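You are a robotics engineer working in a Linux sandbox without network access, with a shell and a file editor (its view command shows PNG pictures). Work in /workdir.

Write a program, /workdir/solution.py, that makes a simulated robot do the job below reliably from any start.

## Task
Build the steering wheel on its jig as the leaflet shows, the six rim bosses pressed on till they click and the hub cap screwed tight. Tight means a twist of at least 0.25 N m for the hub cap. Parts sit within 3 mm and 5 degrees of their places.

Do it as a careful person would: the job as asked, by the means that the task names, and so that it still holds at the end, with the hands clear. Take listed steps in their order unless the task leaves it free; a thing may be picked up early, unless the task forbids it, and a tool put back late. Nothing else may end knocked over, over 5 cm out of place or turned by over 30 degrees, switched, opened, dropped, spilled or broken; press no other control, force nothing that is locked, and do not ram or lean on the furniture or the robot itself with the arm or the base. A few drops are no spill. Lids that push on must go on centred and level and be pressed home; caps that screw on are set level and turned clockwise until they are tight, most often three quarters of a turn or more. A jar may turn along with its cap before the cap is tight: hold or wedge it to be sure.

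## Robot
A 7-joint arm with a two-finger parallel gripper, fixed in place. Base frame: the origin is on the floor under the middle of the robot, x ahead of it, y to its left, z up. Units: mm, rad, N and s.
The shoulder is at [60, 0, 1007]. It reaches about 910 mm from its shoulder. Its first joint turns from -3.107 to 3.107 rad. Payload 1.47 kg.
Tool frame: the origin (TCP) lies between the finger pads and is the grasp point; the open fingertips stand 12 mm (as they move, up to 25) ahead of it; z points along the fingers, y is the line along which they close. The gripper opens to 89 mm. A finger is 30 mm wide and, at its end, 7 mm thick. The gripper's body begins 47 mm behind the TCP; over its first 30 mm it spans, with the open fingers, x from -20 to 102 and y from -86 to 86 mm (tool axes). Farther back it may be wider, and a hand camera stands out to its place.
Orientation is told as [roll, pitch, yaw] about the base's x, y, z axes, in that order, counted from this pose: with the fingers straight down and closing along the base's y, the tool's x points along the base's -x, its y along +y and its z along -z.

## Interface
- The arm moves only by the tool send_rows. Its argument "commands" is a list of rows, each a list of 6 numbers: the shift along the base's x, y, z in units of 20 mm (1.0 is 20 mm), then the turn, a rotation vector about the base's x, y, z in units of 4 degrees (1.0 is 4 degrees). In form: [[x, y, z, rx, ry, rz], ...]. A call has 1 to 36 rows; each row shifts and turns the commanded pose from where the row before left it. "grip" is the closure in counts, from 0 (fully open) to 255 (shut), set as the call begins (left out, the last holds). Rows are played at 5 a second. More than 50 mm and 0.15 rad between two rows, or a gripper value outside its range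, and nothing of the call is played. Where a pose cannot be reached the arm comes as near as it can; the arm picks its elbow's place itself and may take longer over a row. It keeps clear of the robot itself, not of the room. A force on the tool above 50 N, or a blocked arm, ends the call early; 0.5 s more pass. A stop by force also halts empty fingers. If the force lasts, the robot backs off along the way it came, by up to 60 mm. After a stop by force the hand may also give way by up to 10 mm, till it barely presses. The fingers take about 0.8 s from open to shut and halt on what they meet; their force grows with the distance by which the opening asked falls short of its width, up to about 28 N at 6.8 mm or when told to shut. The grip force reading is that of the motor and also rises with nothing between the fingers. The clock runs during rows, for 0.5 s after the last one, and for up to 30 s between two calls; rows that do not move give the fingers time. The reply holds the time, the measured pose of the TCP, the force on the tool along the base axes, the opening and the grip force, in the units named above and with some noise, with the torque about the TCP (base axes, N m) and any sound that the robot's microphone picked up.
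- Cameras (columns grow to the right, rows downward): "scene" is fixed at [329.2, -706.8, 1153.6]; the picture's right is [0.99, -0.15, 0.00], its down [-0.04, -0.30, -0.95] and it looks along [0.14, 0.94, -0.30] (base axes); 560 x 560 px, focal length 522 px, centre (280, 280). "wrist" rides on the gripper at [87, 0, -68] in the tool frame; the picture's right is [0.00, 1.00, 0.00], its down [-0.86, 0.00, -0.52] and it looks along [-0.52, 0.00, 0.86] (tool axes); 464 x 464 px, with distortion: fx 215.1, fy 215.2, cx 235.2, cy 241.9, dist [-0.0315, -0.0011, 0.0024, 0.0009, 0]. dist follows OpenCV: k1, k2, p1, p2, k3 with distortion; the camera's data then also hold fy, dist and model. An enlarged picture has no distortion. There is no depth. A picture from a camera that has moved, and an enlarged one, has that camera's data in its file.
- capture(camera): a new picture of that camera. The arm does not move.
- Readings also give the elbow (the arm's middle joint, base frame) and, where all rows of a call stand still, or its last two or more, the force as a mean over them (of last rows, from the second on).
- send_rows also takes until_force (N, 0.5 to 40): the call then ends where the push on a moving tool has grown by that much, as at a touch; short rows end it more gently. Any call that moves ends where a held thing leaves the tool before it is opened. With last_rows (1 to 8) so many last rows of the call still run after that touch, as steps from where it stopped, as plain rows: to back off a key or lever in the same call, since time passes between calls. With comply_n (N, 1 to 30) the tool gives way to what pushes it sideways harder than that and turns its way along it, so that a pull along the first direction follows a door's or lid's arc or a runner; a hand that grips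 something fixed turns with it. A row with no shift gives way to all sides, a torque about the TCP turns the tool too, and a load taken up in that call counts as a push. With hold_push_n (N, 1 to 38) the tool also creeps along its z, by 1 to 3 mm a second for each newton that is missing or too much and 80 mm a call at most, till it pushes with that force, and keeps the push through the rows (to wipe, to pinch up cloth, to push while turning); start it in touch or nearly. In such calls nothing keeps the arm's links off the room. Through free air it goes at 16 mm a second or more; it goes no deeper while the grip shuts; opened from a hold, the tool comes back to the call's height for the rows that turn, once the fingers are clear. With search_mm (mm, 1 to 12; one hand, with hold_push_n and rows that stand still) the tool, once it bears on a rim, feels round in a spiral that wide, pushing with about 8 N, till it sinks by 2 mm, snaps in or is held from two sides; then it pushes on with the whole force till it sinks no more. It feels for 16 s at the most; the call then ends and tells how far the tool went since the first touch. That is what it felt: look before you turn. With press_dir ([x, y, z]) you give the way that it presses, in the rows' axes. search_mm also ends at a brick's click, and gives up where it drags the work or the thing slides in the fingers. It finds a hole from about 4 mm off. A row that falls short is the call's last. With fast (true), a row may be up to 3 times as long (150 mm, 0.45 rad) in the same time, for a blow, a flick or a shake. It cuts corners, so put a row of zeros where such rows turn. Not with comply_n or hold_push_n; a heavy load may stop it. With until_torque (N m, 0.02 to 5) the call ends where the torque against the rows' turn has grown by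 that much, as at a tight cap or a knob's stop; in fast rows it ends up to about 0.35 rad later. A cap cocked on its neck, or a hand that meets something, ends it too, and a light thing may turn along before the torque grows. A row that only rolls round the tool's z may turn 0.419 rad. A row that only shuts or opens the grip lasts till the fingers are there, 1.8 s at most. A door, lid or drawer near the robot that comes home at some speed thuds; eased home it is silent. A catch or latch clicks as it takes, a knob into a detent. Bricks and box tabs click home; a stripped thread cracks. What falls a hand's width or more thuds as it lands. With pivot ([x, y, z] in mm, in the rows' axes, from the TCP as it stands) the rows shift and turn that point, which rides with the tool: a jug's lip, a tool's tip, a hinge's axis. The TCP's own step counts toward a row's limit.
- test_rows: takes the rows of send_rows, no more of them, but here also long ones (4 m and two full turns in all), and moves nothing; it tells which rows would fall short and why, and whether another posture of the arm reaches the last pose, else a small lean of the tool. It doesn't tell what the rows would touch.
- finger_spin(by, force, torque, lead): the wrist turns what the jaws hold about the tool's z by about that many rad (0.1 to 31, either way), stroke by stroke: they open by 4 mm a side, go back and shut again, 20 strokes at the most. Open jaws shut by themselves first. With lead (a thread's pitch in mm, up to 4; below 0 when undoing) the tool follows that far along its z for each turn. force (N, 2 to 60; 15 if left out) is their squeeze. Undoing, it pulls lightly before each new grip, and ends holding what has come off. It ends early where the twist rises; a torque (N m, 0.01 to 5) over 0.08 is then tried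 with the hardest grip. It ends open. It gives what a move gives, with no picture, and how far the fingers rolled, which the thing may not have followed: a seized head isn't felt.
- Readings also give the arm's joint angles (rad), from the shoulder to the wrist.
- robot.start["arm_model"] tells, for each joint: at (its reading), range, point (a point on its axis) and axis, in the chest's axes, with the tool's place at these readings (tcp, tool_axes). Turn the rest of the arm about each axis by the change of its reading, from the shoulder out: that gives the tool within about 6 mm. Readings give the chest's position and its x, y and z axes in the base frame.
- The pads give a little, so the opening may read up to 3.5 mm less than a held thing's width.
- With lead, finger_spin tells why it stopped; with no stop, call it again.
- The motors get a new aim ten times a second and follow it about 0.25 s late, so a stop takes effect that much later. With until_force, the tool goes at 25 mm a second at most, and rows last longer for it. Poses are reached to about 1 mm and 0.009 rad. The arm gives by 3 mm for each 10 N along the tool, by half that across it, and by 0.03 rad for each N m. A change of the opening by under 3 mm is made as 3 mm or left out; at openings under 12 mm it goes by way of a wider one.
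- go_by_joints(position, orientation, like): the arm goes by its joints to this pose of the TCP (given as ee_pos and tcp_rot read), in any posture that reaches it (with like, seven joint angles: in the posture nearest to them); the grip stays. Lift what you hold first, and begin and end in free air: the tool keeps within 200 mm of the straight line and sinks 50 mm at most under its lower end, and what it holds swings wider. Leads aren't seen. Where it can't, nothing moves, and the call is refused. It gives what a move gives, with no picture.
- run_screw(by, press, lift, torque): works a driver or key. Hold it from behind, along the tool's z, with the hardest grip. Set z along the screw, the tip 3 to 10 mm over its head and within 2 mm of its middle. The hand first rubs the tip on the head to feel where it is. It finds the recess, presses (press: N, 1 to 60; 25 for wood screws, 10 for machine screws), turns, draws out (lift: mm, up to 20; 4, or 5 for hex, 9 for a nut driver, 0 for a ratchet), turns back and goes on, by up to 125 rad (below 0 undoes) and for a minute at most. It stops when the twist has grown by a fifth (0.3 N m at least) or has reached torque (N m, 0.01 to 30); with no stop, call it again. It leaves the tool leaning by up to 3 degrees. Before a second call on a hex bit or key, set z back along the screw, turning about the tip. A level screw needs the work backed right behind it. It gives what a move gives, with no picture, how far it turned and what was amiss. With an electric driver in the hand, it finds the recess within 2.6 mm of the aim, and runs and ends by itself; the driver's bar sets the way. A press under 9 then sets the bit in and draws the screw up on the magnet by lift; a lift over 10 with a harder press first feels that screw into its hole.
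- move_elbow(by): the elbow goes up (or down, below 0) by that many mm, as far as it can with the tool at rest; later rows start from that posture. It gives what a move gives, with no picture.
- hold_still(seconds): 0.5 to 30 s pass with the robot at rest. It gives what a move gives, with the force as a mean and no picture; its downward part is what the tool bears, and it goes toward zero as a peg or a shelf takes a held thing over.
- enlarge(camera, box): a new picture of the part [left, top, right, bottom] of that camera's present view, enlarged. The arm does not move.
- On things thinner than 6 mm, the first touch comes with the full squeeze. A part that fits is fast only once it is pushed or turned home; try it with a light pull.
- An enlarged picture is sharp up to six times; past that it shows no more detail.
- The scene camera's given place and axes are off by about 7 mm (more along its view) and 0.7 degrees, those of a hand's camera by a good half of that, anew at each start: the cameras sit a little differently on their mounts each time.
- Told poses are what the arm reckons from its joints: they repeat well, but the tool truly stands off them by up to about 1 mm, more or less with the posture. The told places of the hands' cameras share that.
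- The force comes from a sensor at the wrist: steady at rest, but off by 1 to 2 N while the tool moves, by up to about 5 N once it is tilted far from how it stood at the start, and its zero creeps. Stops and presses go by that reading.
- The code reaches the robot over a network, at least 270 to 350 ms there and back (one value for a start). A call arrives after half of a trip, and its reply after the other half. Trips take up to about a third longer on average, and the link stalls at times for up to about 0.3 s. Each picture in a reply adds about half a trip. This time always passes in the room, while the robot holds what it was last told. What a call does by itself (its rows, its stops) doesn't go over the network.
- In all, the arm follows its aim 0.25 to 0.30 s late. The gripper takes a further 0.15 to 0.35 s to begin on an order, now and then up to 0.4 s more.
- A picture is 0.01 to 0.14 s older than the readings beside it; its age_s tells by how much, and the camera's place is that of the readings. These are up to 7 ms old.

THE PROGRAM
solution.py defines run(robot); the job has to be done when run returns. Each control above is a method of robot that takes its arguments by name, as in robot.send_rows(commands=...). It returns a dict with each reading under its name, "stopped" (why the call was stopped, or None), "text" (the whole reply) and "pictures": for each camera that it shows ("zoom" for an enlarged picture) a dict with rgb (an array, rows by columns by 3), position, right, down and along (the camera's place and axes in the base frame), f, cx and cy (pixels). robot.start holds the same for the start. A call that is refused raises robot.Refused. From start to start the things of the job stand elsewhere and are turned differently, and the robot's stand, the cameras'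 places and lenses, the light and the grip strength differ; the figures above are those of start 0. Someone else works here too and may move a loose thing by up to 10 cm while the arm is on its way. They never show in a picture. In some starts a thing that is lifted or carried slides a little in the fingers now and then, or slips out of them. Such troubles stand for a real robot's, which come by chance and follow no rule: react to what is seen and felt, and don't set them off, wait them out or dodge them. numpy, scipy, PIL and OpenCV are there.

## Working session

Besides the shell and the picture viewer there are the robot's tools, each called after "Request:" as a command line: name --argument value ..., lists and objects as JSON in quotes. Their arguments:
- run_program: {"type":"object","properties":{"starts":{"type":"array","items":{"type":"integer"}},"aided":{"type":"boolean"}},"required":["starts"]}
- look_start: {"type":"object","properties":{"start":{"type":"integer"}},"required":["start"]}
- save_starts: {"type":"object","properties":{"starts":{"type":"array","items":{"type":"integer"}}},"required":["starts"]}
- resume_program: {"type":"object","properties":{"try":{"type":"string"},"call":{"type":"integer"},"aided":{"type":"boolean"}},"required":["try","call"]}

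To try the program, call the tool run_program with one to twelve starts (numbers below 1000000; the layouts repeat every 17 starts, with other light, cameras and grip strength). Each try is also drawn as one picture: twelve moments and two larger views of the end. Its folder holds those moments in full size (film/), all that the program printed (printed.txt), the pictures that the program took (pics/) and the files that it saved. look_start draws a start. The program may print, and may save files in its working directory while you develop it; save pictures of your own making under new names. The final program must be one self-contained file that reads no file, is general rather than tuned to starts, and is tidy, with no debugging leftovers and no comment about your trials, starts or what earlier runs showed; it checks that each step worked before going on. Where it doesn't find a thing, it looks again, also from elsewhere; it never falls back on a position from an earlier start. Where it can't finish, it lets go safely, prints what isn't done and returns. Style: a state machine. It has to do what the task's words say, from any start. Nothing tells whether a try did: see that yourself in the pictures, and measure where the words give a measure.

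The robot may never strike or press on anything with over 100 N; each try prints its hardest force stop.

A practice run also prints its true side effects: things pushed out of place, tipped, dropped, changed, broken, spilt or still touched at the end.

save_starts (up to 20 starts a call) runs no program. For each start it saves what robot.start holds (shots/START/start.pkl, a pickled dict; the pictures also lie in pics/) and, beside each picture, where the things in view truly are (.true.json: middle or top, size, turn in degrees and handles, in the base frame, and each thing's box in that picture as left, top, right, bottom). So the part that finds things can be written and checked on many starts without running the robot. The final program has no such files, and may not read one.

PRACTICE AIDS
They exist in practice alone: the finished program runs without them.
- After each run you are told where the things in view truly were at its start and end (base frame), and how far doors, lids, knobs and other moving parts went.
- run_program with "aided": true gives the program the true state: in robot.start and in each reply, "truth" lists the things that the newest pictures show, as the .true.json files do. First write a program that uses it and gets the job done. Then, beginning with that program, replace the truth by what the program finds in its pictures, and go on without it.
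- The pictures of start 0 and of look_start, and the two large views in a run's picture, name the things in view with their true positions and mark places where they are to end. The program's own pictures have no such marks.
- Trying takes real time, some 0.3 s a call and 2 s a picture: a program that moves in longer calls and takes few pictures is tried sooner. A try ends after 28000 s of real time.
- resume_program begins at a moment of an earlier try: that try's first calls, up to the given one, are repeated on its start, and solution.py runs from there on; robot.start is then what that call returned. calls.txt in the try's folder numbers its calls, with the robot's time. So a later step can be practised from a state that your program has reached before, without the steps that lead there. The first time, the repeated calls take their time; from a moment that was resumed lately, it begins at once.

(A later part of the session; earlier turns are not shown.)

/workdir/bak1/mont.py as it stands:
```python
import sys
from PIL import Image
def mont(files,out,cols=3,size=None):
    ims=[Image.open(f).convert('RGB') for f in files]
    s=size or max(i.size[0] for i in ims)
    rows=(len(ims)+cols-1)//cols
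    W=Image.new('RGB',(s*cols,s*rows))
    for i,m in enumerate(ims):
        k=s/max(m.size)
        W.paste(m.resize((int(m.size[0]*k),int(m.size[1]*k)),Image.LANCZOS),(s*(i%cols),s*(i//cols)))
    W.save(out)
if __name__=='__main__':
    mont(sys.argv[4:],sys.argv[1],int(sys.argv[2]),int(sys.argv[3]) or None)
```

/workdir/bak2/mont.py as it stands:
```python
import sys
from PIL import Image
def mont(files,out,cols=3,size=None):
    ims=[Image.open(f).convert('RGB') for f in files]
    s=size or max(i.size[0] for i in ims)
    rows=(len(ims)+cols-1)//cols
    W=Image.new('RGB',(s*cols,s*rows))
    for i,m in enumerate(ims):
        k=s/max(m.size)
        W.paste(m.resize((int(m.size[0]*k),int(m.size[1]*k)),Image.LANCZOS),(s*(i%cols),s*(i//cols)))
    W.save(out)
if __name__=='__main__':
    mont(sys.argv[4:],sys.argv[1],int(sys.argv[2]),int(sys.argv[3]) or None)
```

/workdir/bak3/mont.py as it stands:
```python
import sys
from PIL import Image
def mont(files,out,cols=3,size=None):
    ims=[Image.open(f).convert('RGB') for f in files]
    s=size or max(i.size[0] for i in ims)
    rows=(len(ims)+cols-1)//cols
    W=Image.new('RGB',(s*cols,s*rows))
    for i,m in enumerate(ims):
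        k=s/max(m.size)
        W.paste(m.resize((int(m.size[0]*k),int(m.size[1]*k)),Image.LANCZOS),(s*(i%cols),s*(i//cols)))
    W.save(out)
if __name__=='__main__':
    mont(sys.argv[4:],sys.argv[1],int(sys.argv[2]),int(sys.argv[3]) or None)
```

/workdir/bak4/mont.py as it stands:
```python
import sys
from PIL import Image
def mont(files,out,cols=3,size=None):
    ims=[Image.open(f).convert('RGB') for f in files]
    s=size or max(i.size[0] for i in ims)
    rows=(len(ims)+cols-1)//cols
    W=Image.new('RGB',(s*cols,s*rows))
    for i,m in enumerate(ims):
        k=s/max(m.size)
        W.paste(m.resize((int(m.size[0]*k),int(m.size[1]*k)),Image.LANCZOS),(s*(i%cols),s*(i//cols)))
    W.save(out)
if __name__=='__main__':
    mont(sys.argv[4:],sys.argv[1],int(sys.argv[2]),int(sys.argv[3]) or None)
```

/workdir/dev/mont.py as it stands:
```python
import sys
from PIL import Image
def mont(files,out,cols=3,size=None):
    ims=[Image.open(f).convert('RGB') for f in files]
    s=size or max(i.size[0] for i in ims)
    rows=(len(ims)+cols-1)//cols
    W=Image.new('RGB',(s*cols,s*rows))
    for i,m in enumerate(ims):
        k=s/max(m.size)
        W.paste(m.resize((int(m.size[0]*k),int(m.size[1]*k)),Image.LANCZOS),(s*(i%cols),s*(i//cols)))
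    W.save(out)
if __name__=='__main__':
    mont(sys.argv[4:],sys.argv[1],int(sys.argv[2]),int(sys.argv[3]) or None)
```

Request:
run_program --starts '[100,101,102,103,104,105,106,107]'

```text
start 100: the program ran to its end; ended at 2493 s after 934 calls; force stops 0; side effects: none; picture: runs/037_start100/film.png
truly, at the start (base frame, mm): wheel spoke middle [70.0, 535.0, 753.0], turned -44.0 degrees; wheel spoke middle [180.0, 408.0, 753.0], turned -113.0 degrees; wheel spoke middle [-28.0, 529.0, 753.0], turned 132.0 degrees; wheel spoke middle [299.0, 676.0, 753.0], turned 48.0 degrees; wheel spoke middle [132.0, 661.0, 753.0], turned -156.0 degrees; wheel spoke middle [-54.0, 686.0, 753.0], turned 43.0 degrees; rim segment middle [551.0, 10.0, 750.0], turned 140.0 degrees; rim segment middle [568.0, 386.0, 750.0], turned -46.0 degrees; rim segment middle [750.0, 342.0, 750.0], turned -9.0 degrees; rim segment middle [509.0, 223.0, 750.0], turned -162.0 degrees; rim segment middle [653.0, -95.0, 750.0], turned 58.0 degrees; rim segment middle [673.0, 121.0, 750.0], turned 110.0 degrees; rim boss middle [501.0, 37.0, 746.0], turned -136.0 degrees; rim boss middle [440.0, 173.0, 746.0], turned -2.0 degrees; rim boss middle [350.0, 156.0, 746.0], turned -138.0 degrees; rim boss middle [768.0, 84.0, 746.0], turned -53.0 degrees
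truly, at the end (base frame, mm): wheel spoke middle [254.0, 322.0, 771.0], turned -165.0 degrees; wheel spoke middle [321.0, 254.0, 771.0], turned -105.0 degrees; wheel spoke middle [438.0, 371.0, 771.0], turned 15.0 degrees; wheel spoke middle [371.0, 439.0, 771.0], turned 75.0 degrees; wheel spoke middle [414.0, 279.0, 771.0], turned -45.0 degrees; wheel spoke middle [279.0, 414.0, 771.0], turned 135.0 degrees; rim segment middle [446.0, 320.0, 768.0], turned -15.0 degrees; rim segment middle [373.0, 247.0, 768.0], turned -74.0 degrees; rim segment middle [272.0, 273.0, 768.0], turned -135.0 degrees; rim segment middle [420.0, 419.0, 768.0], turned 44.0 degrees; rim segment middle [319.0, 447.0, 768.0], turned 105.0 degrees; rim segment middle [246.0, 373.0, 768.0], turned 165.0 degrees; rim boss middle [450.0, 374.0, 784.0], turned -91.0 degrees; rim boss middle [318.0, 242.0, 784.0], turned 10.0 degrees; rim boss middle [301.0, 302.0, 758.0], turned -127.0 degrees; rim boss middle [375.0, 451.0, 784.0], turned 10.0 degrees
95 GRIP: the spoke has been moved
255 DROP rim segment rjig 104
256 CARRY: dropped
349 DROP rim boss rjig 108
350 CARRY: dropped
359 SEEK  boss 0.98 up 1.0 z 43 rjig 115
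369 DROP rim boss rjig 108
370 CARRY: dropped
381 SEEK  boss 1.00 up -0.2 z 25 rjig 88
391 DROP rim boss rjig 108
392 CARRY: dropped
401 SEEK  boss 0.98 up 1.0 z 42 rjig 81
411 SEEK  boss 0.99 up -0.2 z 25 rjig 88
475 DROP rim boss rjig 67
476 CARRY: dropped
487 SEEK  boss 0.98 up 1.0 z 42 rjig 81
495 SEEK  boss 0.99 up -0.2 z 25 rjig 88
533 DROP rim boss rjig 145
534 CARRY: dropped
608 NUDGE: the rim boss isn't where it was
619 SEEK  boss 0.95 up -0.0 z 25 rjig 84
626 NUDGE: the rim boss isn't where it was
635 SEEK  boss 1.00 up -0.3 z 25 rjig 87
649 NUDGE: the rim boss isn't where it was
660 SEEK  boss 0.97 up -0.0 z 24 rjig 85
667 NUDGE: the rim boss isn't where it was
678 SEEK  boss 0.98 up -0.2 z 25 rjig 87
685 NUDGE: the rim boss isn't where it was
694 SEEK  boss 0.96 up -0.0 z 25 rjig 85
701 NUDGE: the rim boss isn't where it was
710 SEEK  boss 0.99 up -0.2 z 24 rjig 88
717 NUDGE: the rim boss isn't where it was
728 SEEK  boss 0.99 up -0.2 z 24 rjig 88
735 NUDGE: the rim boss isn't where it was
744 SEEK  boss 0.99 up -0.2 z 24 rjig 88
751 NUDGE: the rim boss isn't where it was
760 SEEK  boss 0.99 up -0.2 z 25 rjig 88
767 NUDGE: the rim boss isn't where it was
778 SEEK  boss 0.96 up -0.0 z 24 rjig 85
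785 NUDGE: the rim boss isn't where it was
796 SEEK  boss 1.00 up -0.2 z 25 rjig 88
803 NUDGE: the rim boss isn't where it was
812 SEEK  boss 1.00 up -0.2 z 25 rjig 88
819 NUDGE: the rim boss isn't where it was
828 SEEK  boss 0.98 up -0.2 z 24 rjig 88
835 NUDGE: the rim boss isn't where it was
844 SEEK  boss 0.98 up -0.2 z 24 rjig 88
851 NUDGE: the rim boss isn't where it was
860 SEEK  boss 0.99 up -0.2 z 25 rjig 88
867 NUDGE: the rim boss isn't where it was
878 SEEK  boss 0.99 up -0.2 z 25 rjig 88
885 NUDGE: the rim boss isn't where it was
894 SEEK  boss 0.95 up -0.0 z 25 rjig 85
908 NUDGE: the rim boss isn't where it was
917 SEEK  boss 0.95 up -0.0 z 25 rjig 85
924 NUDGE: the rim boss isn't where it was
933 SEEK  boss 0.98 up 1.0 z 18 rjig 64
933 No rim boss can be brought to where it can be taken properly.
934 spoke: done
934 rim segment: done
934 rim boss: NOT DONE, 1 of 6 not fitted
934 hub cap: NOT DONE, 1 of 1 not fitted

start 101: the program ran to its end; ended at 1310 s after 671 calls; force stops 0; side effects: none; picture: runs/037_start101/film.png
truly, at the start (base frame, mm): wheel spoke middle [327.0, 218.0, 753.0], turned -80.0 degrees; wheel spoke middle [384.0, 347.0, 753.0], turned -177.0 degrees; wheel spoke middle [378.0, 506.0, 753.0], turned 140.0 degrees; wheel spoke middle [541.0, 261.0, 753.0], turned -178.0 degrees; wheel spoke middle [654.0, 341.0, 753.0], turned 171.0 degrees; wheel spoke middle [548.0, 458.0, 753.0], turned -159.0 degrees; rim segment middle [352.0, -233.0, 750.0], turned -85.0 degrees; rim segment middle [601.0, -339.0, 750.0], turned -63.0 degrees; rim segment middle [372.0, -366.0, 750.0], turned 22.0 degrees; rim segment middle [543.0, -488.0, 750.0], turned -3.0 degrees; rim segment middle [461.0, -283.0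, 750.0], turned 169.0 degrees; rim segment middle [565.0, -223.0, 750.0], turned -150.0 degrees; rim boss middle [287.0, -161.0, 746.0], turned 63.0 degrees; rim boss middle [312.0, -453.0, 746.0], turned -174.0 degrees; rim boss middle [354.0, -153.0, 746.0], turned -163.0 degrees; rim boss middle [369.0, -489.0, 746.0], turned -75.0 degrees
truly, at the end (base frame, mm): wheel spoke middle [522.0, 48.0, 771.0], turned 30.0 degrees; wheel spoke middle [440.0, -95.0, 771.0], turned -90.0 degrees; wheel spoke middle [522.0, -47.0, 771.0], turned -30.0 degrees; wheel spoke middle [358.0, -47.0, 771.0], turned -150.0 degrees; wheel spoke middle [440.0, 95.0, 771.0], turned 90.0 degrees; wheel spoke middle [358.0, 48.0, 771.0], turned 150.0 degrees; rim segment middle [492.0, -89.0, 768.0], turned -60.0 degrees; rim segment middle [337.0, 0.0, 768.0], turned -180.0 degrees; rim segment middle [388.0, 90.0, 768.0], turned 119.0 degrees; rim segment middle [492.0, 90.0, 768.0], turned 60.0 degrees; rim segment middle [543.0, 1.0, 768.0], turned 0.0 degrees; rim segment middle [389.0, -89.0, 768.0], turned -120.0 degrees; rim boss middle [347.0, 54.0, 784.0], turned 110.0 degrees; rim boss middle [440.0, 108.0, 784.0], turned -97.0 degrees; rim boss middle [440.0, -107.0, 784.0], turned -147.0 degrees; rim boss middle [347.0, -54.0, 784.0], turned -28.0 degrees
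76 DROP spoke rjig 96
77 CARRY: dropped
93 SEEK spoke 0.72 up 1.0 z 33 rjig 85
445 DROP rim boss rjig 150
446 CARRY: dropped
461 DROP rim boss rjig 132
462 CARRY: dropped
539 DROP hub cap rjig 0
540 CARRY: dropped
549 SEEK b cap 0.81 up 1.0 z 60 rjig 82
559 DROP hub cap rjig 0
560 CARRY: dropped
587 SEEK b cap 0.80 up 1.0 z 58 rjig 60
599 DROP hub cap rjig 1
600 CARRY: dropped
609 SEEK b cap 0.80 up 1.0 z 58 rjig 32
635 DROP hub cap rjig 88
636 CARRY: dropped
648 SEEK b cap 0.74 up 0.9 z 34 rjig 173
671 spoke: done
671 rim segment: done
671 rim boss: done
671 hub cap: done

start 102: the program ran to its end; ended at 5457 s after 2633 calls; force stops 0; side effects: none; picture: runs/037_start102/film.png
truly, at the start (base frame, mm): wheel spoke middle [128.0, 434.0, 753.0], turned 108.0 degrees; wheel spoke middle [29.0, 527.0, 753.0], turned -134.0 degrees; wheel spoke middle [-30.0, 705.0, 753.0], turned -33.0 degrees; wheel spoke middle [232.0, 601.0, 753.0], turned -131.0 degrees; wheel spoke middle [174.0, 643.0, 753.0], turned -135.0 degrees; wheel spoke middle [76.0, 789.0, 753.0], turned -178.0 degrees; rim segment middle [582.0, -10.0, 750.0], turned -41.0 degrees; rim segment middle [549.0, 286.0, 750.0], turned 6.0 degrees; rim segment middle [497.0, 58.0, 750.0], turned 87.0 degrees; rim segment middle [574.0, 169.0, 750.0], turned 140.0 degrees; rim segment middle [773.0, 235.0, 750.0], turned -114.0 degrees; rim segment middle [719.0, -83.0, 750.0], turned 135.0 degrees; rim boss middle [596.0, 93.0, 746.0], turned 96.0 degrees; rim boss middle [391.0, 97.0, 746.0], turned 121.0 degrees; rim boss middle [723.0, 115.0, 746.0], turned 141.0 degrees; rim boss middle [634.0, 247.0, 746.0], turned 88.0 degrees
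truly, at the end (base frame, mm): wheel spoke middle [371.0, 438.0, 771.0], turned 75.0 degrees; wheel spoke middle [438.0, 371.0, 771.0], turned 15.0 degrees; wheel spoke middle [414.0, 279.0, 771.0], turned -45.0 degrees; wheel spoke middle [321.0, 254.0, 771.0], turned -105.0 degrees; wheel spoke middle [255.0, 322.0, 771.0], turned -165.0 degrees; wheel spoke middle [279.0, 413.0, 771.0], turned 135.0 degrees; rim segment middle [373.0, 246.0, 768.0], turned -75.0 degrees; rim segment middle [446.0, 319.0, 768.0], turned -15.0 degrees; rim segment middle [273.0, 274.0, 768.0], turned -136.0 degrees; rim segment middle [247.0, 373.0, 768.0], turned 165.0 degrees; rim segment middle [420.0, 419.0, 768.0], turned 45.0 degrees; rim segment middle [320.0, 446.0, 768.0], turned 105.0 degrees; rim boss middle [270.0, 422.0, 784.0], turned 140.0 degrees; rim boss middle [243.0, 319.0, 784.0], turned 167.0 degrees; rim boss middle [318.0, 242.0, 784.0], turned 172.0 degrees; rim boss middle [374.0, 450.0, 784.0], turned 118.0 degrees
nded pose now lies on the row's line, as
1329 INSERT: stopped in row 4: the force on the tool changed by as much as was asked; the commanded pose now lies on the row's line, as
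1348 DROP rim segment rjig 104
1349 CARRY: dropped
1364 SEEK gment 0.78 up 1.0 z 17 rjig 158
1380 SEEK gment 0.83 up 1.0 z 18 rjig 158
1398 SEEK gment 0.87 up 0.9 z 36 rjig 87
1428 INSERT: the rim segment has slid in the hand
1442 LOOK: the rim segment isn't where it was
1587 INSERT: stopped in row 3: the force on the tool changed by as much as was asked; the commanded pose now lies on the row's line, as
1592 INSERT: stopped in row 4: the force on the tool changed by as much as was asked; the commanded pose now lies on the row's line, as
1597 INSERT: stopped in row 4: the force on the tool changed by as much as was asked; the commanded pose now lies on the row's line, as
1617 INSERT: stopped in row 5: the force on the tool changed by as much as was asked; the commanded pose now lies on the row's line, as
1622 INSERT: stopped in row 5: the force on the tool changed by as much as was asked; the commanded pose now lies on the row's line, as
1627 INSERT: stopped in row 5: the force on the tool changed by as much as was asked; the commanded pose now lies on the row's line, as
1647 INSERT: stopped in row 5: the force on the tool changed by as much as was asked; the commanded pose now lies on the row's line, as
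1651 DROP rim segment rjig 104
1652 CARRY: dropped
1675 SEEK gment 0.78 up -1.0 z 10 rjig 178
1793 SEEK gment 0.59 up 0.8 z 16 rjig 100
1799 SEEK gment 0.63 up 1.0 z 27 rjig 103
1825 SEEK gment 0.45 up 0.2 z 19 rjig 340
1845 SEEK gment 0.70 up -1.0 z 15 rjig 102
1851 SEEK gment 0.62 up 1.0 z 28 rjig 103
1992 SEEK gment 0.69 up 0.5 z 45 rjig 81
2008 SEEK gment 0.66 up 0.8 z 16 rjig 100
2014 SEEK gment 0.66 up 1.0 z 18 rjig 103
2030 PARK: the rim segment isn't where it was
2044 SEEK gment 0.49 up -0.0 z 20 rjig 353
2091 SEEK gment 0.52 up -0.4 z 49 rjig 295
2110 SEEK gment 0.56 up -0.8 z 27 rjig 109
2116 SEEK gment 0.61 up 1.0 z 28 rjig 103
2139 SEEK gment 0.60 up -0.1 z 52 rjig 116
2145 SEEK gment 0.52 up 1.0 z 22 rjig 104
2209 INSERT: the rim segment stays 4.8 mm over its seat
2302 SEEK gment 0.85 up -0.0 z 18 rjig 342
2338 INSERT: the rim segment stays 10.2 mm over its seat
2367 DROP rim boss rjig 43
2368 CARRY: dropped
2377 SEEK  boss 0.99 up -1.0 z 18 rjig 70
2559 SEEK  boss 0.95 up -0.0 z 13 rjig 219
2632 spoke: done
2632 rim segment: done
2632 rim boss: done
2632 hub cap: done

start 103: the program ran to its end; ended at 1912 s after 927 calls; force stops 0; side effects: none; picture: runs/037_start103/film.png
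truly, at the start (base frame, mm): wheel spoke middle [345.0, 309.0, 753.0], turned -179.0 degrees; wheel spoke middle [369.0, 403.0, 753.0], turned -169.0 degrees; wheel spoke middle [370.0, 574.0, 753.0], turned -59.0 degrees; wheel spoke middle [690.0, 367.0, 753.0], turned -77.0 degrees; wheel spoke middle [298.0, 184.0, 753.0], turned 55.0 degrees; wheel spoke middle [513.0, 591.0, 753.0], turned -97.0 degrees; rim segment middle [405.0, -507.0, 750.0], turned 167.0 degrees; rim segment middle [318.0, -309.0, 750.0], turned 2.0 degrees; rim segment middle [456.0, -276.0, 750.0], turned 128.0 degrees; rim segment middle [472.0, -173.0, 750.0], turned -97.0 degrees; rim segment middle [317.0, -184.0, 750.0], turned 102.0 degrees; rim segment middle [664.0, -267.0, 750.0], turned -113.0 degrees; rim boss middle [499.0, -373.0, 746.0], turned 163.0 degrees; rim boss middle [325.0, -83.0, 746.0], turned 55.0 degrees; rim boss middle [564.0, -244.0, 746.0], turned 164.0 degrees; rim boss middle [371.0, -331.0, 746.0], turned 81.0 degrees
truly, at the end (base frame, mm): wheel spoke middle [357.0, 97.0, 771.0], turned 150.0 degrees; wheel spoke middle [358.0, 2.0, 771.0], turned -150.0 degrees; wheel spoke middle [523.0, 2.0, 771.0], turned -30.0 degrees; wheel spoke middle [440.0, 146.0, 771.0], turned 90.0 degrees; wheel spoke middle [522.0, 97.0, 771.0], turned 30.0 degrees; wheel spoke middle [440.0, -45.0, 771.0], turned -90.0 degrees; rim segment middle [491.0, -39.0, 768.0], turned -60.0 degrees; rim segment middle [388.0, 139.0, 768.0], turned 120.0 degrees; rim segment middle [337.0, 50.0, 768.0], turned -180.0 degrees; rim segment middle [388.0, -40.0, 768.0], turned -120.0 degrees; rim segment middle [492.0, 140.0, 768.0], turned 59.0 degrees; rim segment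 middle [543.0, 49.0, 768.0], turned 1.0 degrees; rim boss middle [440.0, 159.0, 784.0], turned -35.0 degrees; rim boss middle [533.0, 104.0, 784.0], turned -143.0 degrees; rim boss middle [346.0, 104.0, 784.0], turned -145.0 degrees; rim boss middle [440.0, -58.0, 784.0], turned -69.0 degrees
105 INSERT: the spoke has slid in the hand
326 DROP rim boss rjig 108
327 CARRY: dropped
338 SEEK  boss 0.74 up 0.0 z 13 rjig 197
350 DROP rim boss rjig 108
351 CARRY: dropped
365 SEEK  boss 0.77 up -0.0 z 13 rjig 197
375 DROP rim boss rjig 96
376 CARRY: dropped
388 SEEK  boss 0.77 up 0.0 z 13 rjig 197
398 DROP rim boss rjig 108
399 CARRY: dropped
411 SEEK  boss 0.79 up 0.0 z 12 rjig 197
423 DROP rim boss rjig 108
424 CARRY: dropped
446 SEEK  boss 0.78 up -0.0 z 13 rjig 202
564 SEEK  boss 0.77 up 0.0 z 14 rjig 217
590 DROP rim boss rjig 73
591 CARRY: dropped
619 SEEK  boss 0.80 up 0.0 z 13 rjig 230
760 SEEK  boss 0.82 up 0.0 z 13 rjig 223
841 SEEK  boss 0.73 up 0.0 z 13 rjig 216
900 CARRY: stopped in row 4: the held thing left the tool
927 spoke: done
927 rim segment: done
927 rim boss: done
927 hub cap: done

start 104: the program ran to its end; ended at 2339 s after 1116 calls; force stops 0; side effects: none; picture: runs/037_start104/film.png
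truly, at the start (base frame, mm): wheel spoke middle [581.0, 521.0, 753.0], turned 18.0 degrees; wheel spoke middle [360.0, 355.0, 753.0], turned -167.0 degrees; wheel spoke middle [341.0, 529.0, 753.0], turned 124.0 degrees; wheel spoke middle [562.0, 220.0, 753.0], turned -154.0 degrees; wheel spoke middle [545.0, 325.0, 753.0], turned 178.0 degrees; wheel spoke middle [624.0, 427.0, 753.0], turned 178.0 degrees; rim segment middle [340.0, -177.0, 750.0], turned -174.0 degrees; rim segment middle [326.0, -509.0, 750.0], turned 17.0 degrees; rim segment middle [621.0, -139.0, 750.0], turned 112.0 degrees; rim segment middle [614.0, -229.0, 750.0], turned -98.0 degrees; rim segment middle [675.0, -445.0, 750.0], turned 164.0 degrees; rim segment middle [465.0, -419.0, 750.0], turned -153.0 degrees; rim boss middle [336.0, -294.0, 746.0], turned 29.0 degrees; rim boss middle [284.0, -205.0, 746.0], turned 11.0 degrees; rim boss middle [637.0, -350.0, 746.0], turned -33.0 degrees; rim boss middle [462.0, -279.0, 746.0], turned -108.0 degrees
truly, at the end (base frame, mm): wheel spoke middle [523.0, -47.0, 771.0], turned -30.0 degrees; wheel spoke middle [357.0, -48.0, 771.0], turned -150.0 degrees; wheel spoke middle [523.0, 48.0, 771.0], turned 30.0 degrees; wheel spoke middle [357.0, 48.0, 771.0], turned 150.0 degrees; wheel spoke middle [440.0, -95.0, 771.0], turned -90.0 degrees; wheel spoke middle [440.0, 96.0, 771.0], turned 90.0 degrees; rim segment middle [336.0, 0.0, 768.0], turned 180.0 degrees; rim segment middle [388.0, 90.0, 768.0], turned 120.0 degrees; rim segment middle [492.0, 90.0, 768.0], turned 61.0 degrees; rim segment middle [388.0, -89.0, 768.0], turned -119.0 degrees; rim segment middle [544.0, 1.0, 768.0], turned 0.0 degrees; rim segment middle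 [492.0, -89.0, 768.0], turned -60.0 degrees; rim boss middle [440.0, 108.0, 784.0], turned 142.0 degrees; rim boss middle [440.0, -107.0, 784.0], turned 86.0 degrees; rim boss middle [534.0, 54.0, 784.0], turned -2.0 degrees; rim boss middle [346.0, -54.0, 784.0], turned -89.0 degrees
117 DROP spoke rjig 66
118 CARRY: dropped
128 SEEK spoke 0.75 up 0.9 z 38 rjig 62
137 CARRY: stopped in row 5: the held thing left the tool
155 SEEK spoke 0.49 up -0.4 z 50 rjig 27
161 SEEK spoke 0.75 up 0.9 z 54 rjig 26
212 DROP spoke rjig 90
213 CARRY: dropped
231 SEEK spoke 0.74 up 1.0 z 37 rjig 75
423 DROP rim boss rjig 108
424 CARRY: dropped
434 SEEK  boss 0.89 up -1.0 z 18 rjig 70
444 DROP rim boss rjig 26
445 CARRY: dropped
454 SEEK  boss 0.94 up -1.0 z 18 rjig 70
462 SEEK  boss 0.87 up 1.0 z 43 rjig 128
499 DROP rim boss rjig 108
500 CARRY: dropped
565 DROP rim boss rjig 108
566 CARRY: dropped
576 SEEK  boss 0.97 up -1.0 z 18 rjig 81
582 SEEK  boss 0.92 up -1.0 z 18 rjig 70
592 DROP rim boss rjig 108
593 CARRY: dropped
603 SEEK  boss 0.97 up -1.0 z 18 rjig 82
609 SEEK  boss 0.96 up -1.0 z 18 rjig 71
717 SEEK  boss 0.86 up 0.0 z 13 rjig 229
931 SEEK  boss 0.76 up -0.0 z 13 rjig 241
1115 No further rim boss is to be found.
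1116 spoke: done
1116 rim segment: done
1116 rim boss: NOT DONE, 1 of 6 not fitted
1116 hub cap: NOT DONE, 1 of 1 not fitted

start 105: the program ran to its end; ended at 3198 s after 1547 calls; force stops 0; side effects: none; picture: runs/037_start105/film.png
truly, at the start (base frame, mm): wheel spoke middle [128.0, 438.0, 753.0], turned -137.0 degrees; wheel spoke middle [61.0, 536.0, 753.0], turned -110.0 degrees; wheel spoke middle [-9.0, 624.0, 753.0], turned 36.0 degrees; wheel spoke middle [239.0, 427.0, 753.0], turned 32.0 degrees; wheel spoke middle [298.0, 640.0, 753.0], turned -136.0 degrees; wheel spoke middle [198.0, 763.0, 753.0], turned 160.0 degrees; rim segment middle [387.0, 110.0, 750.0], turned 0.0 degrees; rim segment middle [510.0, 72.0, 750.0], turned 110.0 degrees; rim segment middle [556.0, -16.0, 750.0], turned -30.0 degrees; rim segment middle [619.0, 353.0, 750.0], turned 147.0 degrees; rim segment middle [769.0, -76.0, 750.0], turned -34.0 degrees; rim segment middle [719.0, 135.0, 750.0], turned -34.0 degrees; rim boss middle [596.0, -95.0, 746.0], turned 21.0 degrees; rim boss middle [833.0, 272.0, 746.0], turned -61.0 degrees; rim boss middle [667.0, 185.0, 746.0], turned 17.0 degrees; rim boss middle [749.0, 45.0, 746.0], turned 36.0 degrees
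truly, at the end (base frame, mm): wheel spoke middle [357.0, 219.0, 771.0], turned -105.0 degrees; wheel spoke middle [314.0, 378.0, 771.0], turned 135.0 degrees; wheel spoke middle [406.0, 403.0, 771.0], turned 75.0 degrees; wheel spoke middle [473.0, 335.0, 771.0], turned 15.0 degrees; wheel spoke middle [289.0, 286.0, 771.0], turned -165.0 degrees; wheel spoke middle [449.0, 244.0, 771.0], turned -45.0 degrees; rim segment middle [355.0, 411.0, 768.0], turned 105.0 degrees; rim segment middle [482.0, 284.0, 768.0], turned -15.0 degrees; rim segment middle [308.0, 237.0, 768.0], turned -135.0 degrees; rim segment middle [281.0, 338.0, 768.0], turned 165.0 degrees; rim segment middle [455.0, 384.0, 768.0], turned 45.0 degrees; rim segment middle [408.0, 211.0, 768.0], turned -74.0 degrees; rim boss middle [409.0, 415.0, 784.0], turned 80.0 degrees; rim boss middle [486.0, 339.0, 784.0], turned -32.0 degrees; rim boss middle [458.0, 235.0, 784.0], turned 30.0 degrees; rim boss middle [305.0, 387.0, 784.0], turned 95.0 degrees
102 DROP spoke rjig 95
103 CARRY: dropped
114 SEEK spoke 0.51 up 0.4 z 23 rjig 105
209 LOOK: the spoke isn't where it was
254 SEEK spoke 0.83 up 1.0 z 25 rjig 108
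264 DROP spoke rjig 100
265 CARRY: dropped
274 SEEK spoke 0.80 up 1.0 z 33 rjig 93
343 DROP rim segment rjig 103
344 CARRY: dropped
394 LOOK: the rim segment isn't where it was
411 SEEK gment 0.47 up -0.6 z 48 rjig 90
417 SEEK gment 0.49 up -0.1 z 59 rjig 48
459 SEEK gment 0.68 up -1.0 z 23 rjig 104
465 SEEK gment 0.89 up 1.0 z 48 rjig 40
471 SEEK gment 0.54 up 1.0 z 48 rjig 55
527 SEEK gment 0.72 up 1.0 z 48 rjig 44
549 SEEK gment 0.86 up 1.0 z 48 rjig 41
707 SEEK gment 0.86 up 1.0 z 47 rjig 41
719 SEEK gment 0.65 up 0.9 z 18 rjig 104
725 SEEK gment 0.70 up 1.0 z 28 rjig 104
770 INSPECT: a rim segment is no longer seen on its seat
814 SEEK gment 0.57 up -1.0 z 56 rjig 45
847 SEEK gment 0.51 up 1.0 z 51 rjig 43
866 SEEK gment 0.72 up 1.0 z 27 rjig 104
912 INSPECT: a rim segment is no longer seen on its seat
924 SEEK gment 0.79 up 1.0 z 27 rjig 104
938 GRIP: the fingers met something on their way to the rim segment
948 SEEK gment 0.88 up 0.7 z 47 rjig 48
954 GRIP: the fingers closed to 34 mm, which is not on the rim segment
1061 SEEK gment 0.61 up -0.6 z 52 rjig 53
1153 SEEK gment 0.69 up 0.7 z 45 rjig 51
1159 SEEK gment 0.87 up 0.7 z 47 rjig 48
1185 DROP rim segment rjig 104
1186 CARRY: dropped
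1197 SEEK gment 0.85 up 1.0 z 43 rjig 87
1250 DROP rim boss rjig 108
1251 CARRY: dropped
1261 SEEK  boss 0.96 up 0.0 z 13 rjig 252
1271 DROP rim boss rjig 206
1272 CARRY: dropped
1283 SEEK  boss 0.95 up 0.0 z 13 rjig 253
1387 SEEK  boss 0.96 up 0.0 z 13 rjig 308
1547 spoke: done
1547 rim segment: done
1547 rim boss: done
1547 hub cap: done

start 106: the program ran to its end; ended at 1615 s after 754 calls; force stops 0; side effects: none; picture: runs/037_start106/film.png
truly, at the start (base frame, mm): wheel spoke middle [356.0, 347.0, 753.0], turned -156.0 degrees; wheel spoke middle [373.0, 498.0, 753.0], turned 172.0 degrees; wheel spoke middle [370.0, 624.0, 753.0], turned 162.0 degrees; wheel spoke middle [573.0, 407.0, 753.0], turned -173.0 degrees; wheel spoke middle [612.0, 492.0, 753.0], turned 180.0 degrees; wheel spoke middle [537.0, 636.0, 753.0], turned 49.0 degrees; rim segment middle [331.0, -396.0, 750.0], turned -16.0 degrees; rim segment middle [479.0, -193.0, 750.0], turned -71.0 degrees; rim segment middle [616.0, -150.0, 750.0], turned 131.0 degrees; rim segment middle [465.0, -56.0, 750.0], turned -55.0 degrees; rim segment middle [632.0, 50.0, 750.0], turned -159.0 degrees; rim segment middle [565.0, -300.0, 750.0], turned 83.0 degrees; rim boss middle [418.0, -300.0, 746.0], turned 7.0 degrees; rim boss middle [324.0, -270.0, 746.0], turned -5.0 degrees; rim boss middle [319.0, 12.0, 746.0], turned 103.0 degrees; rim boss middle [364.0, -45.0, 746.0], turned 40.0 degrees
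truly, at the end (base frame, mm): wheel spoke middle [357.0, 102.0, 771.0], turned -150.0 degrees; wheel spoke middle [522.0, 103.0, 771.0], turned -30.0 degrees; wheel spoke middle [522.0, 197.0, 771.0], turned 30.0 degrees; wheel spoke middle [357.0, 197.0, 771.0], turned 150.0 degrees; wheel spoke middle [440.0, 54.0, 771.0], turned -90.0 degrees; wheel spoke middle [440.0, 245.0, 771.0], turned 90.0 degrees; rim segment middle [491.0, 239.0, 768.0], turned 60.0 degrees; rim segment middle [492.0, 60.0, 768.0], turned -60.0 degrees; rim segment middle [337.0, 150.0, 768.0], turned 179.0 degrees; rim segment middle [388.0, 60.0, 768.0], turned -120.0 degrees; rim segment middle [543.0, 150.0, 768.0], turned 0.0 degrees; rim segment middle [388.0, 239.0, 768.0], turned 120.0 degrees; rim boss middle [346.0, 204.0, 784.0], turned 83.0 degrees; rim boss middle [346.0, 96.0, 784.0], turned 54.0 degrees; rim boss middle [440.0, 258.0, 784.0], turned 116.0 degrees; rim boss middle [533.0, 97.0, 784.0], turned 70.0 degrees
123 DROP spoke rjig 96
124 CARRY: dropped
137 SEEK spoke 0.53 up 0.0 z 31 rjig 93
143 SEEK spoke 0.74 up 1.0 z 34 rjig 94
276 DROP rim segment rjig 104
277 CARRY: dropped
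421 DROP rim boss rjig 108
422 CARRY: dropped
466 SEEK  boss 0.78 up 0.9 z 42 rjig 42
472 SEEK  boss 0.82 up 0.9 z 41 rjig 43
624 DROP hub cap rjig 0
625 CARRY: dropped
635 SEEK b cap 0.79 up 1.0 z 19 rjig 183
645 DROP hub cap rjig 1
646 CARRY: dropped
655 SEEK b cap 0.71 up 1.0 z 58 rjig 29
683 DROP hub cap rjig 1
684 CARRY: dropped
693 SEEK b cap 0.78 up 1.0 z 59 rjig 89
703 DROP hub cap rjig 11
704 CARRY: dropped
731 SEEK b cap 0.77 up 1.0 z 51 rjig 52
754 spoke: done
754 rim segment: done
754 rim boss: done
754 hub cap: done

start 107: the program ran to its end; ended at 1542 s after 674 calls; force stops 0; side effects: none; picture: runs/037_start107/film.png
truly, at the start (base frame, mm): wheel spoke middle [186.0, 414.0, 753.0], turned -12.0 degrees; wheel spoke middle [44.0, 516.0, 753.0], turned -131.0 degrees; wheel spoke middle [-66.0, 641.0, 753.0], turned -100.0 degrees; wheel spoke middle [309.0, 605.0, 753.0], turned 40.0 degrees; wheel spoke middle [224.0, 630.0, 753.0], turned -137.0 degrees; wheel spoke middle [128.0, 725.0, 753.0], turned 105.0 degrees; rim segment middle [383.0, 80.0, 750.0], turned 17.0 degrees; rim segment middle [527.0, 9.0, 750.0], turned 83.0 degrees; rim segment middle [798.0, -11.0, 750.0], turned -157.0 degrees; rim segment middle [785.0, 273.0, 750.0], turned -37.0 degrees; rim segment middle [616.0, 356.0, 750.0], turned 34.0 degrees; rim segment middle [486.0, 153.0, 750.0], turned -111.0 degrees; rim boss middle [656.0, 144.0, 746.0], turned -99.0 degrees; rim boss middle [664.0, -10.0, 746.0], turned -30.0 degrees; rim boss middle [830.0, 144.0, 746.0], turned 158.0 degrees; rim boss middle [529.0, 210.0, 746.0], turned 124.0 degrees
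truly, at the end (base frame, mm): wheel spoke middle [406.0, 404.0, 771.0], turned 75.0 degrees; wheel spoke middle [358.0, 220.0, 771.0], turned -105.0 degrees; wheel spoke middle [290.0, 287.0, 771.0], turned -165.0 degrees; wheel spoke middle [474.0, 336.0, 771.0], turned 15.0 degrees; wheel spoke middle [314.0, 379.0, 771.0], turned 135.0 degrees; wheel spoke middle [449.0, 244.0, 771.0], turned -45.0 degrees; rim segment middle [354.0, 412.0, 768.0], turned 105.0 degrees; rim segment middle [282.0, 338.0, 768.0], turned 165.0 degrees; rim segment middle [309.0, 239.0, 768.0], turned -135.0 degrees; rim segment middle [455.0, 384.0, 768.0], turned 45.0 degrees; rim segment middle [481.0, 285.0, 768.0], turned -15.0 degrees; rim segment middle [409.0, 211.0, 768.0], turned -76.0 degrees; rim boss middle [458.0, 235.0, 784.0], turned -83.0 degrees; rim boss middle [511.0, 220.0, 746.0], turned -91.0 degrees; rim boss middle [305.0, 388.0, 784.0], turned -156.0 degrees; rim boss middle [341.0, 381.0, 758.0], turned 55.0 degrees
64 DROP spoke rjig 119
65 CARRY: dropped
76 SEEK spoke 0.80 up 0.8 z 27 rjig 203
227 INSERT: the spoke stays 7.6 mm over its seat
345 PARK: stopped in row 1: the held thing left the tool
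401 DROP rim boss rjig 108
402 CARRY: dropped
445 DROP rim boss rjig 53
446 CARRY: dropped
456 SEEK  boss 0.99 up -1.0 z 18 rjig 66
466 DROP rim boss rjig 45
467 CARRY: dropped
477 SEEK  boss 0.99 up -1.0 z 18 rjig 66
483 SEEK  boss 0.91 up 1.0 z 43 rjig 113
493 DROP rim boss rjig 108
494 CARRY: dropped
504 SEEK  boss 0.97 up -1.0 z 17 rjig 66
510 SEEK  boss 0.96 up -1.0 z 18 rjig 80
520 DROP rim boss rjig 108
521 CARRY: dropped
533 SEEK  boss 0.97 up -1.0 z 17 rjig 66
539 SEEK  boss 0.92 up -1.0 z 17 rjig 81
555 SEEK  boss 0.91 up -0.9 z 21 rjig 81
603 NUDGE: the top of the rim boss wasn't felt
613 SEEK  boss 0.85 up -1.0 z 18 rjig 81
619 SEEK  boss 0.98 up -1.0 z 18 rjig 66
627 SEEK  boss 0.91 up -1.0 z 19 rjig 80
631 NUDGE: the top of the rim boss wasn't felt
641 SEEK  boss 0.88 up -1.0 z 18 rjig 82
647 SEEK  boss 0.99 up -1.0 z 18 rjig 66
659 SEEK  boss 0.97 up -1.0 z 18 rjig 80
673 The rim boss can't be gripped where it lies.
674 spoke: done
674 rim segment: done
674 rim boss: NOT DONE, 4 of 6 not fitted
674 hub cap: NOT DONE, 1 of 1 not fitted
```

```bash
cd /workdir/runs/037_start102; grep -v '^   \|^==' log.txt | cut -c1-90 | uniq -c | head -40; n=$(grep -n "^INSERT\|^DROP" log.txt | head -3); echo "$n" | cut -c1-100
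```

```text
      1 DROP rim segment rjig 36
      1 CARRY: dropped
      1 INSERT: the rim segment stays 9.7 mm over its seat
      2 INSERT: a move fell short: stopped in row 6: the force on the tool changed by as much as w
      1 INSERT: a move fell short: stopped in row 5: the force on the tool changed by as much as w
      1 INSERT: a move fell short: stopped in row 6: the force on the tool changed by as much as w
      1 INSERT: a move fell short: stopped in row 5: the force on the tool changed by as much as w
      1 DROP rim segment rjig 104
      1 CARRY: dropped
      1 SEEK gment 0.58 up -0.3 z 55 rjig 296
      1 SEEK gment 0.49 up -0.1 z 47 rjig 134
      1 INSERT: a move fell short: stopped in row 4: the force on the tool changed by as much as w
     15 INSERT: a move fell short: stopped in row 3: the force on the tool changed by as much as w
      1 DROP rim segment rjig 104
      1 CARRY: dropped
      1 DROP rim segment rjig 88
      1 CARRY: dropped
      1 SEEK gment 0.75 up 1.0 z 16 rjig 162
      1 SEEK gment 0.48 up -0.2 z 26 rjig 163
      1 SEEK gment 0.64 up -0.0 z 24 rjig 151
      1 INSERT: the rim segment stays 10.7 mm over its seat
      3 INSERT: a move fell short: stopped in row 3: the force on the tool changed by as much as w
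      1 LOOK: the rim segment isn't where it was
      1 SEEK gment 0.83 up 0.9 z 17 rjig 249
      1 SEEK gment 0.80 up 0.9 z 16 rjig 249
      1 SEEK gment 0.47 up 0.9 z 46 rjig 116
      1 SEEK gment 0.59 up 1.0 z 48 rjig 116
      1 SEEK gment 0.72 up 1.0 z 47 rjig 117
      1 CARRY: a move fell short: out of reach
      2 INSERT: a move fell short: stopped in row 4: the force on the tool changed by as much as w
      1 DROP rim segment rjig 104
      1 CARRY: dropped
      1 SEEK gment 0.78 up 1.0 z 17 rjig 158
      1 SEEK gment 0.83 up 1.0 z 18 rjig 158
      1 SEEK gment 0.87 up 0.9 z 36 rjig 87
      1 INSERT: the rim segment has slid in the hand
      1 LOOK: the rim segment isn't where it was
      1 INSERT: a move fell short: stopped in row 3: the force on the tool changed by as much as w
      2 INSERT: a move fell short: stopped in row 4: the force on the tool changed by as much as w
      4 INSERT: a move fell short: stopped in row 5: the force on the tool changed by as much as w
291:DROP rim segment rjig 36
624:INSERT: the rim segment stays 9.7 mm over its seat
662:INSERT: a move fell short: stopped in row 6: the force on the tool changed by as much as was ask
```

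```bash
cd /workdir/runs/037_start102; sed -n 288,345p log.txt | sed 's/ Mz[-0-9.]*//; s/ q\[.*\] az[-0-9.]*//' | grep -v "^== seek\|^== survey" | cut -c1-150; python /workdir/dev/mont.py /tmp/m.jpg 4 400 $(ls film/* | head -12); ls film | head -20
```

```text
   fit119 segment sup 0.93 n227 try0/1 d[-0.52  0.32  0.55] r[-0.88 -0.05 -0.85] at[493.23 -47.15 774.69] h88 up1.000
   #196 t330 send_ 6 {} p[418.7 236.7 828.8] F[ 0.1 -0.5 -0.4] op29.2 
   #197 t331 send_ 4 {'grip': 131} p[308.7 339.3 828.4] F[-0.1  0.1  0. ] op43.6 
DROP rim segment rjig 36
   #198 t333 send_ 1 {'grip': 254} p[308.6 339.4 828.4] F[0.  0.1 0.1] op0.0 
CARRY: dropped
== recover real 369 
   #199 t335 send_ 5 {} p[308.8 338.4 868.8] F[0.  0.2 0. ] op0.0 
   #200 t338 send_ 5 {'grip': 1} p[322.2 350.9 970.1] F[1.  0.  0.4] op88.8 
   fit120 segment sup 0.26 n304 try1/3 d[-1.54  0.31  0.  ] r[-0.  -0.  -5.2] at[319.12 155.73 740.17] h35 up1.000
   fit121 segment sup 0.22 n285 try0/2 d[-0.8   0.48 -0.  ] r[ 0.    0.   -0.01] at[493.93 271.6  740.17] h-145 up1.000
   fit122 segment sup 0.12 n320 try0/2 d[ 1.71 -0.13 -0.  ] r[ 0.  -0.   2.3] at[499.44 266.47 740.17] h-135 up1.000
   fit123 segment sup 0.06 n369 try0/2 d[-0.14  0.21 -0.  ] r[-0.   -0.   -0.77] at[ 52.57 504.4  740.17] h-138 up1.000
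   fit124 segment sup 0.08 n208 try0/2 d[ 1.74 -1.14 -0.  ] r[ 0.   -0.   -0.66] at[482.68 443.93 740.17] h155 up1.000
   #205 t346 send_ 20 {'grip': 1} p[407.1 209.8 841.8] F[0.2 0.3 0.2] op88.8 
   #207 t350 send_ 17 {'grip': 1} p[408.9 215.2 842.3] F[-0.1  0.1  0.3] op88.8 
   #209 t355 send_ 17 {'grip': 1} p[401.8 215.6 841.9] F[0.5 0.1 0.2] op88.8 
   fit125 segment sup 0.27 n355 try1/3 d[-2.1  -2.01 -2.09] r[-3.69  6.23 -0.16] at[321.42 151.6  752.86] h38 up0.990
   fit126 segment sup 0.35 n214 try1/3 d[-3.14  0.84  3.26] r[-5.51  1.95 -0.05] at[320.22 158.05 743.33] h33 up-0.935
   fit127 segment sup 0.35 n371 try2/7 d[-2.61  5.31  4.66] r[  9.9  -13.07  -0.39] at[477.48 237.73 848.99] h-167 up0.582
   fit128 segment sup 0.30 n219 try0/3 d[-0.47  0.2  -0.95] r[ 0.71 -1.03  0.35] at[490.88 277.13 765.58] h-141 up-0.982
   fit129 segment sup 0.28 n215 try1/3 d[0.94 1.   2.83] r[11.31 -6.22  1.3 ] at[490.92 277.8  770.25] h-140 up-0.988
   fit130 segment sup 0.23 n321 try0/2 d[-0.22  0.27  0.67] r[ 2.13 -1.4  -2.92] at[481.59 150.91 838.19] h139 up0.039
   fit131 segment sup 0.28 n344 try1/3 d[-2.18  2.04 -0.88] r[-0.11 -5.25  0.57] at[321.43 169.52 725.32] h24 up0.828
   fit132 segment sup 0.28 n316 try1/3 d[-3.03  2.52 -1.32] r[-0.82 -8.48 -2.03] at[320.56 165.82 731.4 ] h25 up0.794
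   fit133 segment sup 0.25 n217 try1/2 d[-0.67  0.14  0.45] r[-4.35 -6.63 -1.6 ] at[321.2  205.42 717.62] h-2 up-0.560
   fit134 segment sup 0.17 n325 try0/2 d[ 0.03 -0.09  0.26] r[0.3  0.56 0.57] at[314.56 160.82 777.53] h31 up0.850
   fit135 segment sup 0.18 n118 try0/2 d[ 0.54 -0.16  0.13] r[ 2.57 -2.16  3.53] at[364.85 296.8  855.41] h-62 up0.003
   fit136 segment sup 0.22 n145 try1/2 d[ 1.69 -0.18 -0.67] r[-2.67  4.13 -6.74] at[462.04 299.79 813.99] h-122 up0.083
   SEEK gment 0.35 up 0.6 z 35 rjig 141
   #211 t366 send_ 9 {'grip': 1} p[308.5 353.9 969.6] F[ 0.6  0.1 -0.2] op88.8 
   fit137 segment sup 0.17 n304 try1/2 d[ 0.62 -0.66 -0.  ] r[ 0.    0.   -3.79] at[325.09 152.18 740.17] h36 up1.000
   fit138 segment sup 0.24 n296 try0/2 d[0.11 1.08 0.  ] r[-0.    0.   -1.07] at[502.23 263.93 740.17] h-150 up1.000
   fit139 segment sup 0.16 n345 try1/2 d[ 5.67 -2.62  0.  ] r[0.   0.   4.23] at[505.05 264.68 740.17] h-133 up1.000
   fit140 segment sup 0.16 n334 try1/2 d[-2.79  0.6  -0.  ] r[ 0.   -0.   -4.31] at[330.92 137.11 740.17] h30 up1.000
   fit141 segment sup 0.05 n237 try0/2 d[-0.45 -0.14  0.  ] r[ 0.    0.   -0.56] at[ 59.38 388.89 740.17] h158 up1.000
   fit142 segment sup 0.03 n195 try0/2 d[ 0.06  0.01 -0.  ] r[-0.    0.   -0.06] at[-142.61  456.37  740.17] h-13 up1.000
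   #215 t373 send_ 17 {'grip': 1} p[-25.2 433.9 841.7] F[0.  0.2 0.3] op88.8 
   #217 t377 send_ 17 {'grip': 1} p[-30.7 438.5 841.9] F[0.1 0.1 0.1] op88.8 
   #219 t382 send_ 17 {'grip': 1} p[-33.3 430.6 841.7] F[0.1 0.  0.3] op88.8 
   fit143 segment sup 0.15 n195 try1/2 d[ 1.09 -1.12 -0.73] r[12.21 19.22 -5.62] at[-118.37  519.43  836.17] h-49 up-0.400
   fit144 segment sup 0.11 n212 try0/2 d[-0.78  1.3  -1.26] r[ 0.91 -0.75  0.44] at[-158.27  457.05  812.66] h6 up-0.764
   fit145 segment sup 0.13 n223 try0/2 d[-0.61  0.03 -0.67] r[-0.86 -1.87  1.9 ] at[-161.45  455.4   806.76] h5 up-0.741
   fit146 segment sup 0.11 n215 try1/2 d[-1.95  0.27  0.67] r[-8.55 10.1  -6.63] at[-160.83  461.24  814.61] h2 up-0.723
   fit147 segment sup 0.20 n344 try1/2 d[-1.17  1.16 -0.29] r[-11.82  17.26 -10.34] at[-155.28  468.55  828.27] h-10 up0.519
   fit148 segment sup 0.19 n162 try0/2 d[-0.98  0.2   1.27] r[-0.1  -3.31  1.07] at[  9.49 387.79 787.41] h136 up-0.455
   fit149 segment sup 0.13 n274 try1/2 d[ 1.55  3.48 -1.6 ] r[-0.82  0.54 -1.54] at[  3.56 361.06 791.86] h138 up0.393
   fit150 segment sup 0.13 n354 try1/2 d[-1.65 -3.47 -3.33] r[-14.38   8.49  -2.77] at[-173.53  438.7   785.64] h10 up0.784
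   fit151 segment sup 0.10 n327 try1/2 d[ 0.42  0.46 -4.42] r[-0.05 -5.92 -0.31] at[ -3.93 364.3  768.8 ] h135 up0.493
   fit152 segment sup 0.11 n350 try0/2 d[ 0.62  0.57 -0.06] r[1.08 2.6  0.07] at[-143.04  502.77  824.78] h-41 up0.492
   fit153 segment sup 0.17 n355 try1/2 d[1.27 2.59 5.99] r[ 6.13  2.78 -1.03] at[-57.58 528.92 852.02] h-101 up-0.082
   fit154 segment sup 0.11 n321 try1/2 d[ 1.11 -0.25  0.61] r[ 2.4  -6.21 11.57] at[-93.1  531.56 833.08] h-77 up0.191
   fit155 segment sup 0.11 n364 try1/2 d[-0.9  -1.95 -4.95] r[-2.56  1.04  8.22] at[-171.48  426.15  765.63] h27 up0.970
00_0s.png
01_101s.png
02_247s.png
03_489s.png
04_834s.png
05_1274s.png
06_1946s.png
07_2532s.png
08_3132s.png
09_3657s.png
10_4497s.png
11_5457s.png
```

```bash
cd /workdir/runs/037_start102; python /workdir/dev/mont.py /tmp/m.jpg 3 400 fit0120.jpg fit0121.jpg fit0123.jpg fit0125.jpg fit0128.jpg fit0143.jpg; python - <<'E'
import cv2,numpy as np
a=[cv2.resize(cv2.imread(f'fit{n:04d}.jpg'),(1200,400)) for n in (125,143)]
b=np.hstack([cv2.resize(cv2.imread(f'fit{n:04d}.jpg'),(400,400)) for n in (120,121,123)])
cv2.imwrite('/tmp/m.jpg',np.vstack([b]+a))
E
grep "^   SEEK\|^SEEK\|^== look\|^== insert\|^INSERT\|^DROP" log.txt | sed -n 1,60p | cut -c1-110
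```

```text
== look real 94 spoke at [127.93 432.33 753.17] r438 fetch False lean 0 twist 0.50 open 32 site [68.5  0.   3.
== insert real 109 seat 1 twist 0.39
== look real 124 spoke at [231.14 598.76 753.17] r623 fetch False lean 0 twist -0.42 open 32 site [68.5 -0.   
== insert real 141 seat 4 twist 0.51
== look real 156 spoke at [173.2  640.   753.17] r650 fetch False lean 0 twist -0.59 open 32 site [68.5 -0.   
== insert real 171 seat 3 twist -0.70
== look real 189 spoke at [ 29.16 524.04 753.17] r525 fetch False lean 0 twist 2.35 open 32 site [68.5 -0.   3
== insert real 213 seat 0 twist -0.50
== look real 234 spoke at [-29.85 702.58 753.17] r708 fetch False lean 5 twist 0.85 open 32 site [68.1   0.45 
== insert real 255 seat 5 twist 1.66
== look real 270 spoke at [ 75.04 787.04 753.17] r787 fetch True lean 17 twist -1.49 open 24 site [68.5  -1.06
== look real 301 spoke at [ 75.81 629.7  753.17] r630 fetch False lean 0 twist 1.68 open 32 site [68.5  0.   3
== insert real 319 seat 2 twist 1.36
== look real 348 rim segment at [498.36  57.3  750.17] r442 fetch False lean 0 twist -0.19 open 45 site [107.2
DROP rim segment rjig 36
   SEEK gment 0.35 up 0.6 z 35 rjig 141
   SEEK gment 0.20 up 0.5 z 22 rjig 438
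   SEEK gment 0.21 up -0.7 z 59 rjig 326
   SEEK gment 0.29 up 1.0 z 23 rjig 139
   SEEK gment 0.36 up 0.3 z 12 rjig 206
   SEEK gment 0.25 up 0.0 z 52 rjig 441
   SEEK gment 0.32 up -0.4 z 36 rjig 217
== look real 677 rim segment at [575.53 168.17 750.17] r542 fetch False lean 0 twist 0.56 open 45 site [107.25
== insert real 702 seat 2 twist -0.18
INSERT: the rim segment stays 9.7 mm over its seat
== insert real 728 seat 2 twist 0.18
== look real 747 rim segment at [583.97 -10.99 750.17] r524 fetch False lean 0 twist 0.88 open 45 site [107.25
== insert real 765 seat 4 twist -0.38
INSERT: a move fell short: stopped in row 6: the force on the tool changed by as much as was asked; the comman
== insert real 774 seat 4 twist -0.39
INSERT: a move fell short: stopped in row 6: the force on the tool changed by as much as was asked; the comman
== insert real 783 seat 4 twist -0.39
INSERT: a move fell short: stopped in row 5: the force on the tool changed by as much as was asked; the comman
== look real 807 rim segment at [461.2  126.94 750.17] r421 fetch False lean 0 twist -0.55 open 45 site [107.2
== insert real 823 seat 4 twist -0.38
INSERT: a move fell short: stopped in row 6: the force on the tool changed by as much as was asked; the comman
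== insert real 833 seat 4 twist -0.38
INSERT: a move fell short: stopped in row 5: the force on the tool changed by as much as was asked; the comman
DROP rim segment rjig 104
   SEEK gment 0.31 up 0.9 z 30 rjig 145
   SEEK gment 0.19 up -0.4 z 49 rjig 346
SEEK gment 0.58 up -0.3 z 55 rjig 296
   SEEK gment 0.22 up -0.3 z 46 rjig 367
SEEK gment 0.49 up -0.1 z 47 rjig 134
   SEEK gment 0.30 up 1.0 z 25 rjig 103
   SEEK gment 0.30 up 0.1 z 38 rjig 157
   SEEK gment 0.17 up 0.7 z 19 rjig 520
   SEEK gment 0.45 up -0.1 z 58 rjig 148
   SEEK gment 0.27 up 0.9 z 28 rjig 147
== look real 1261 rim segment at [549.02 285.55 750.17] r566 fetch False lean 0 twist 1.15 open 45 site [107.2
== insert real 1287 seat 4 twist -0.78
INSERT: a move fell short: stopped in row 4: the force on the tool changed by as much as was asked; the comman
== insert real 1297 seat 4 twist -0.44
INSERT: a move fell short: stopped in row 3: the force on the tool changed by as much as was asked; the comman
== insert real 1307 seat 4 twist -0.43
INSERT: a move fell short: stopped in row 3: the force on the tool changed by as much as was asked; the comman
== look real 1329 rim segment at [460.5  126.56 750.17] r420 fetch False lean 0 twist -0.57 open 45 site [107.
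== insert real 1343 seat 4 twist -0.39
INSERT: a move fell short: stopped in row 3: the force on the tool changed by as much as was asked; the comman
== insert real 1351 seat 4 twist -0.39
```

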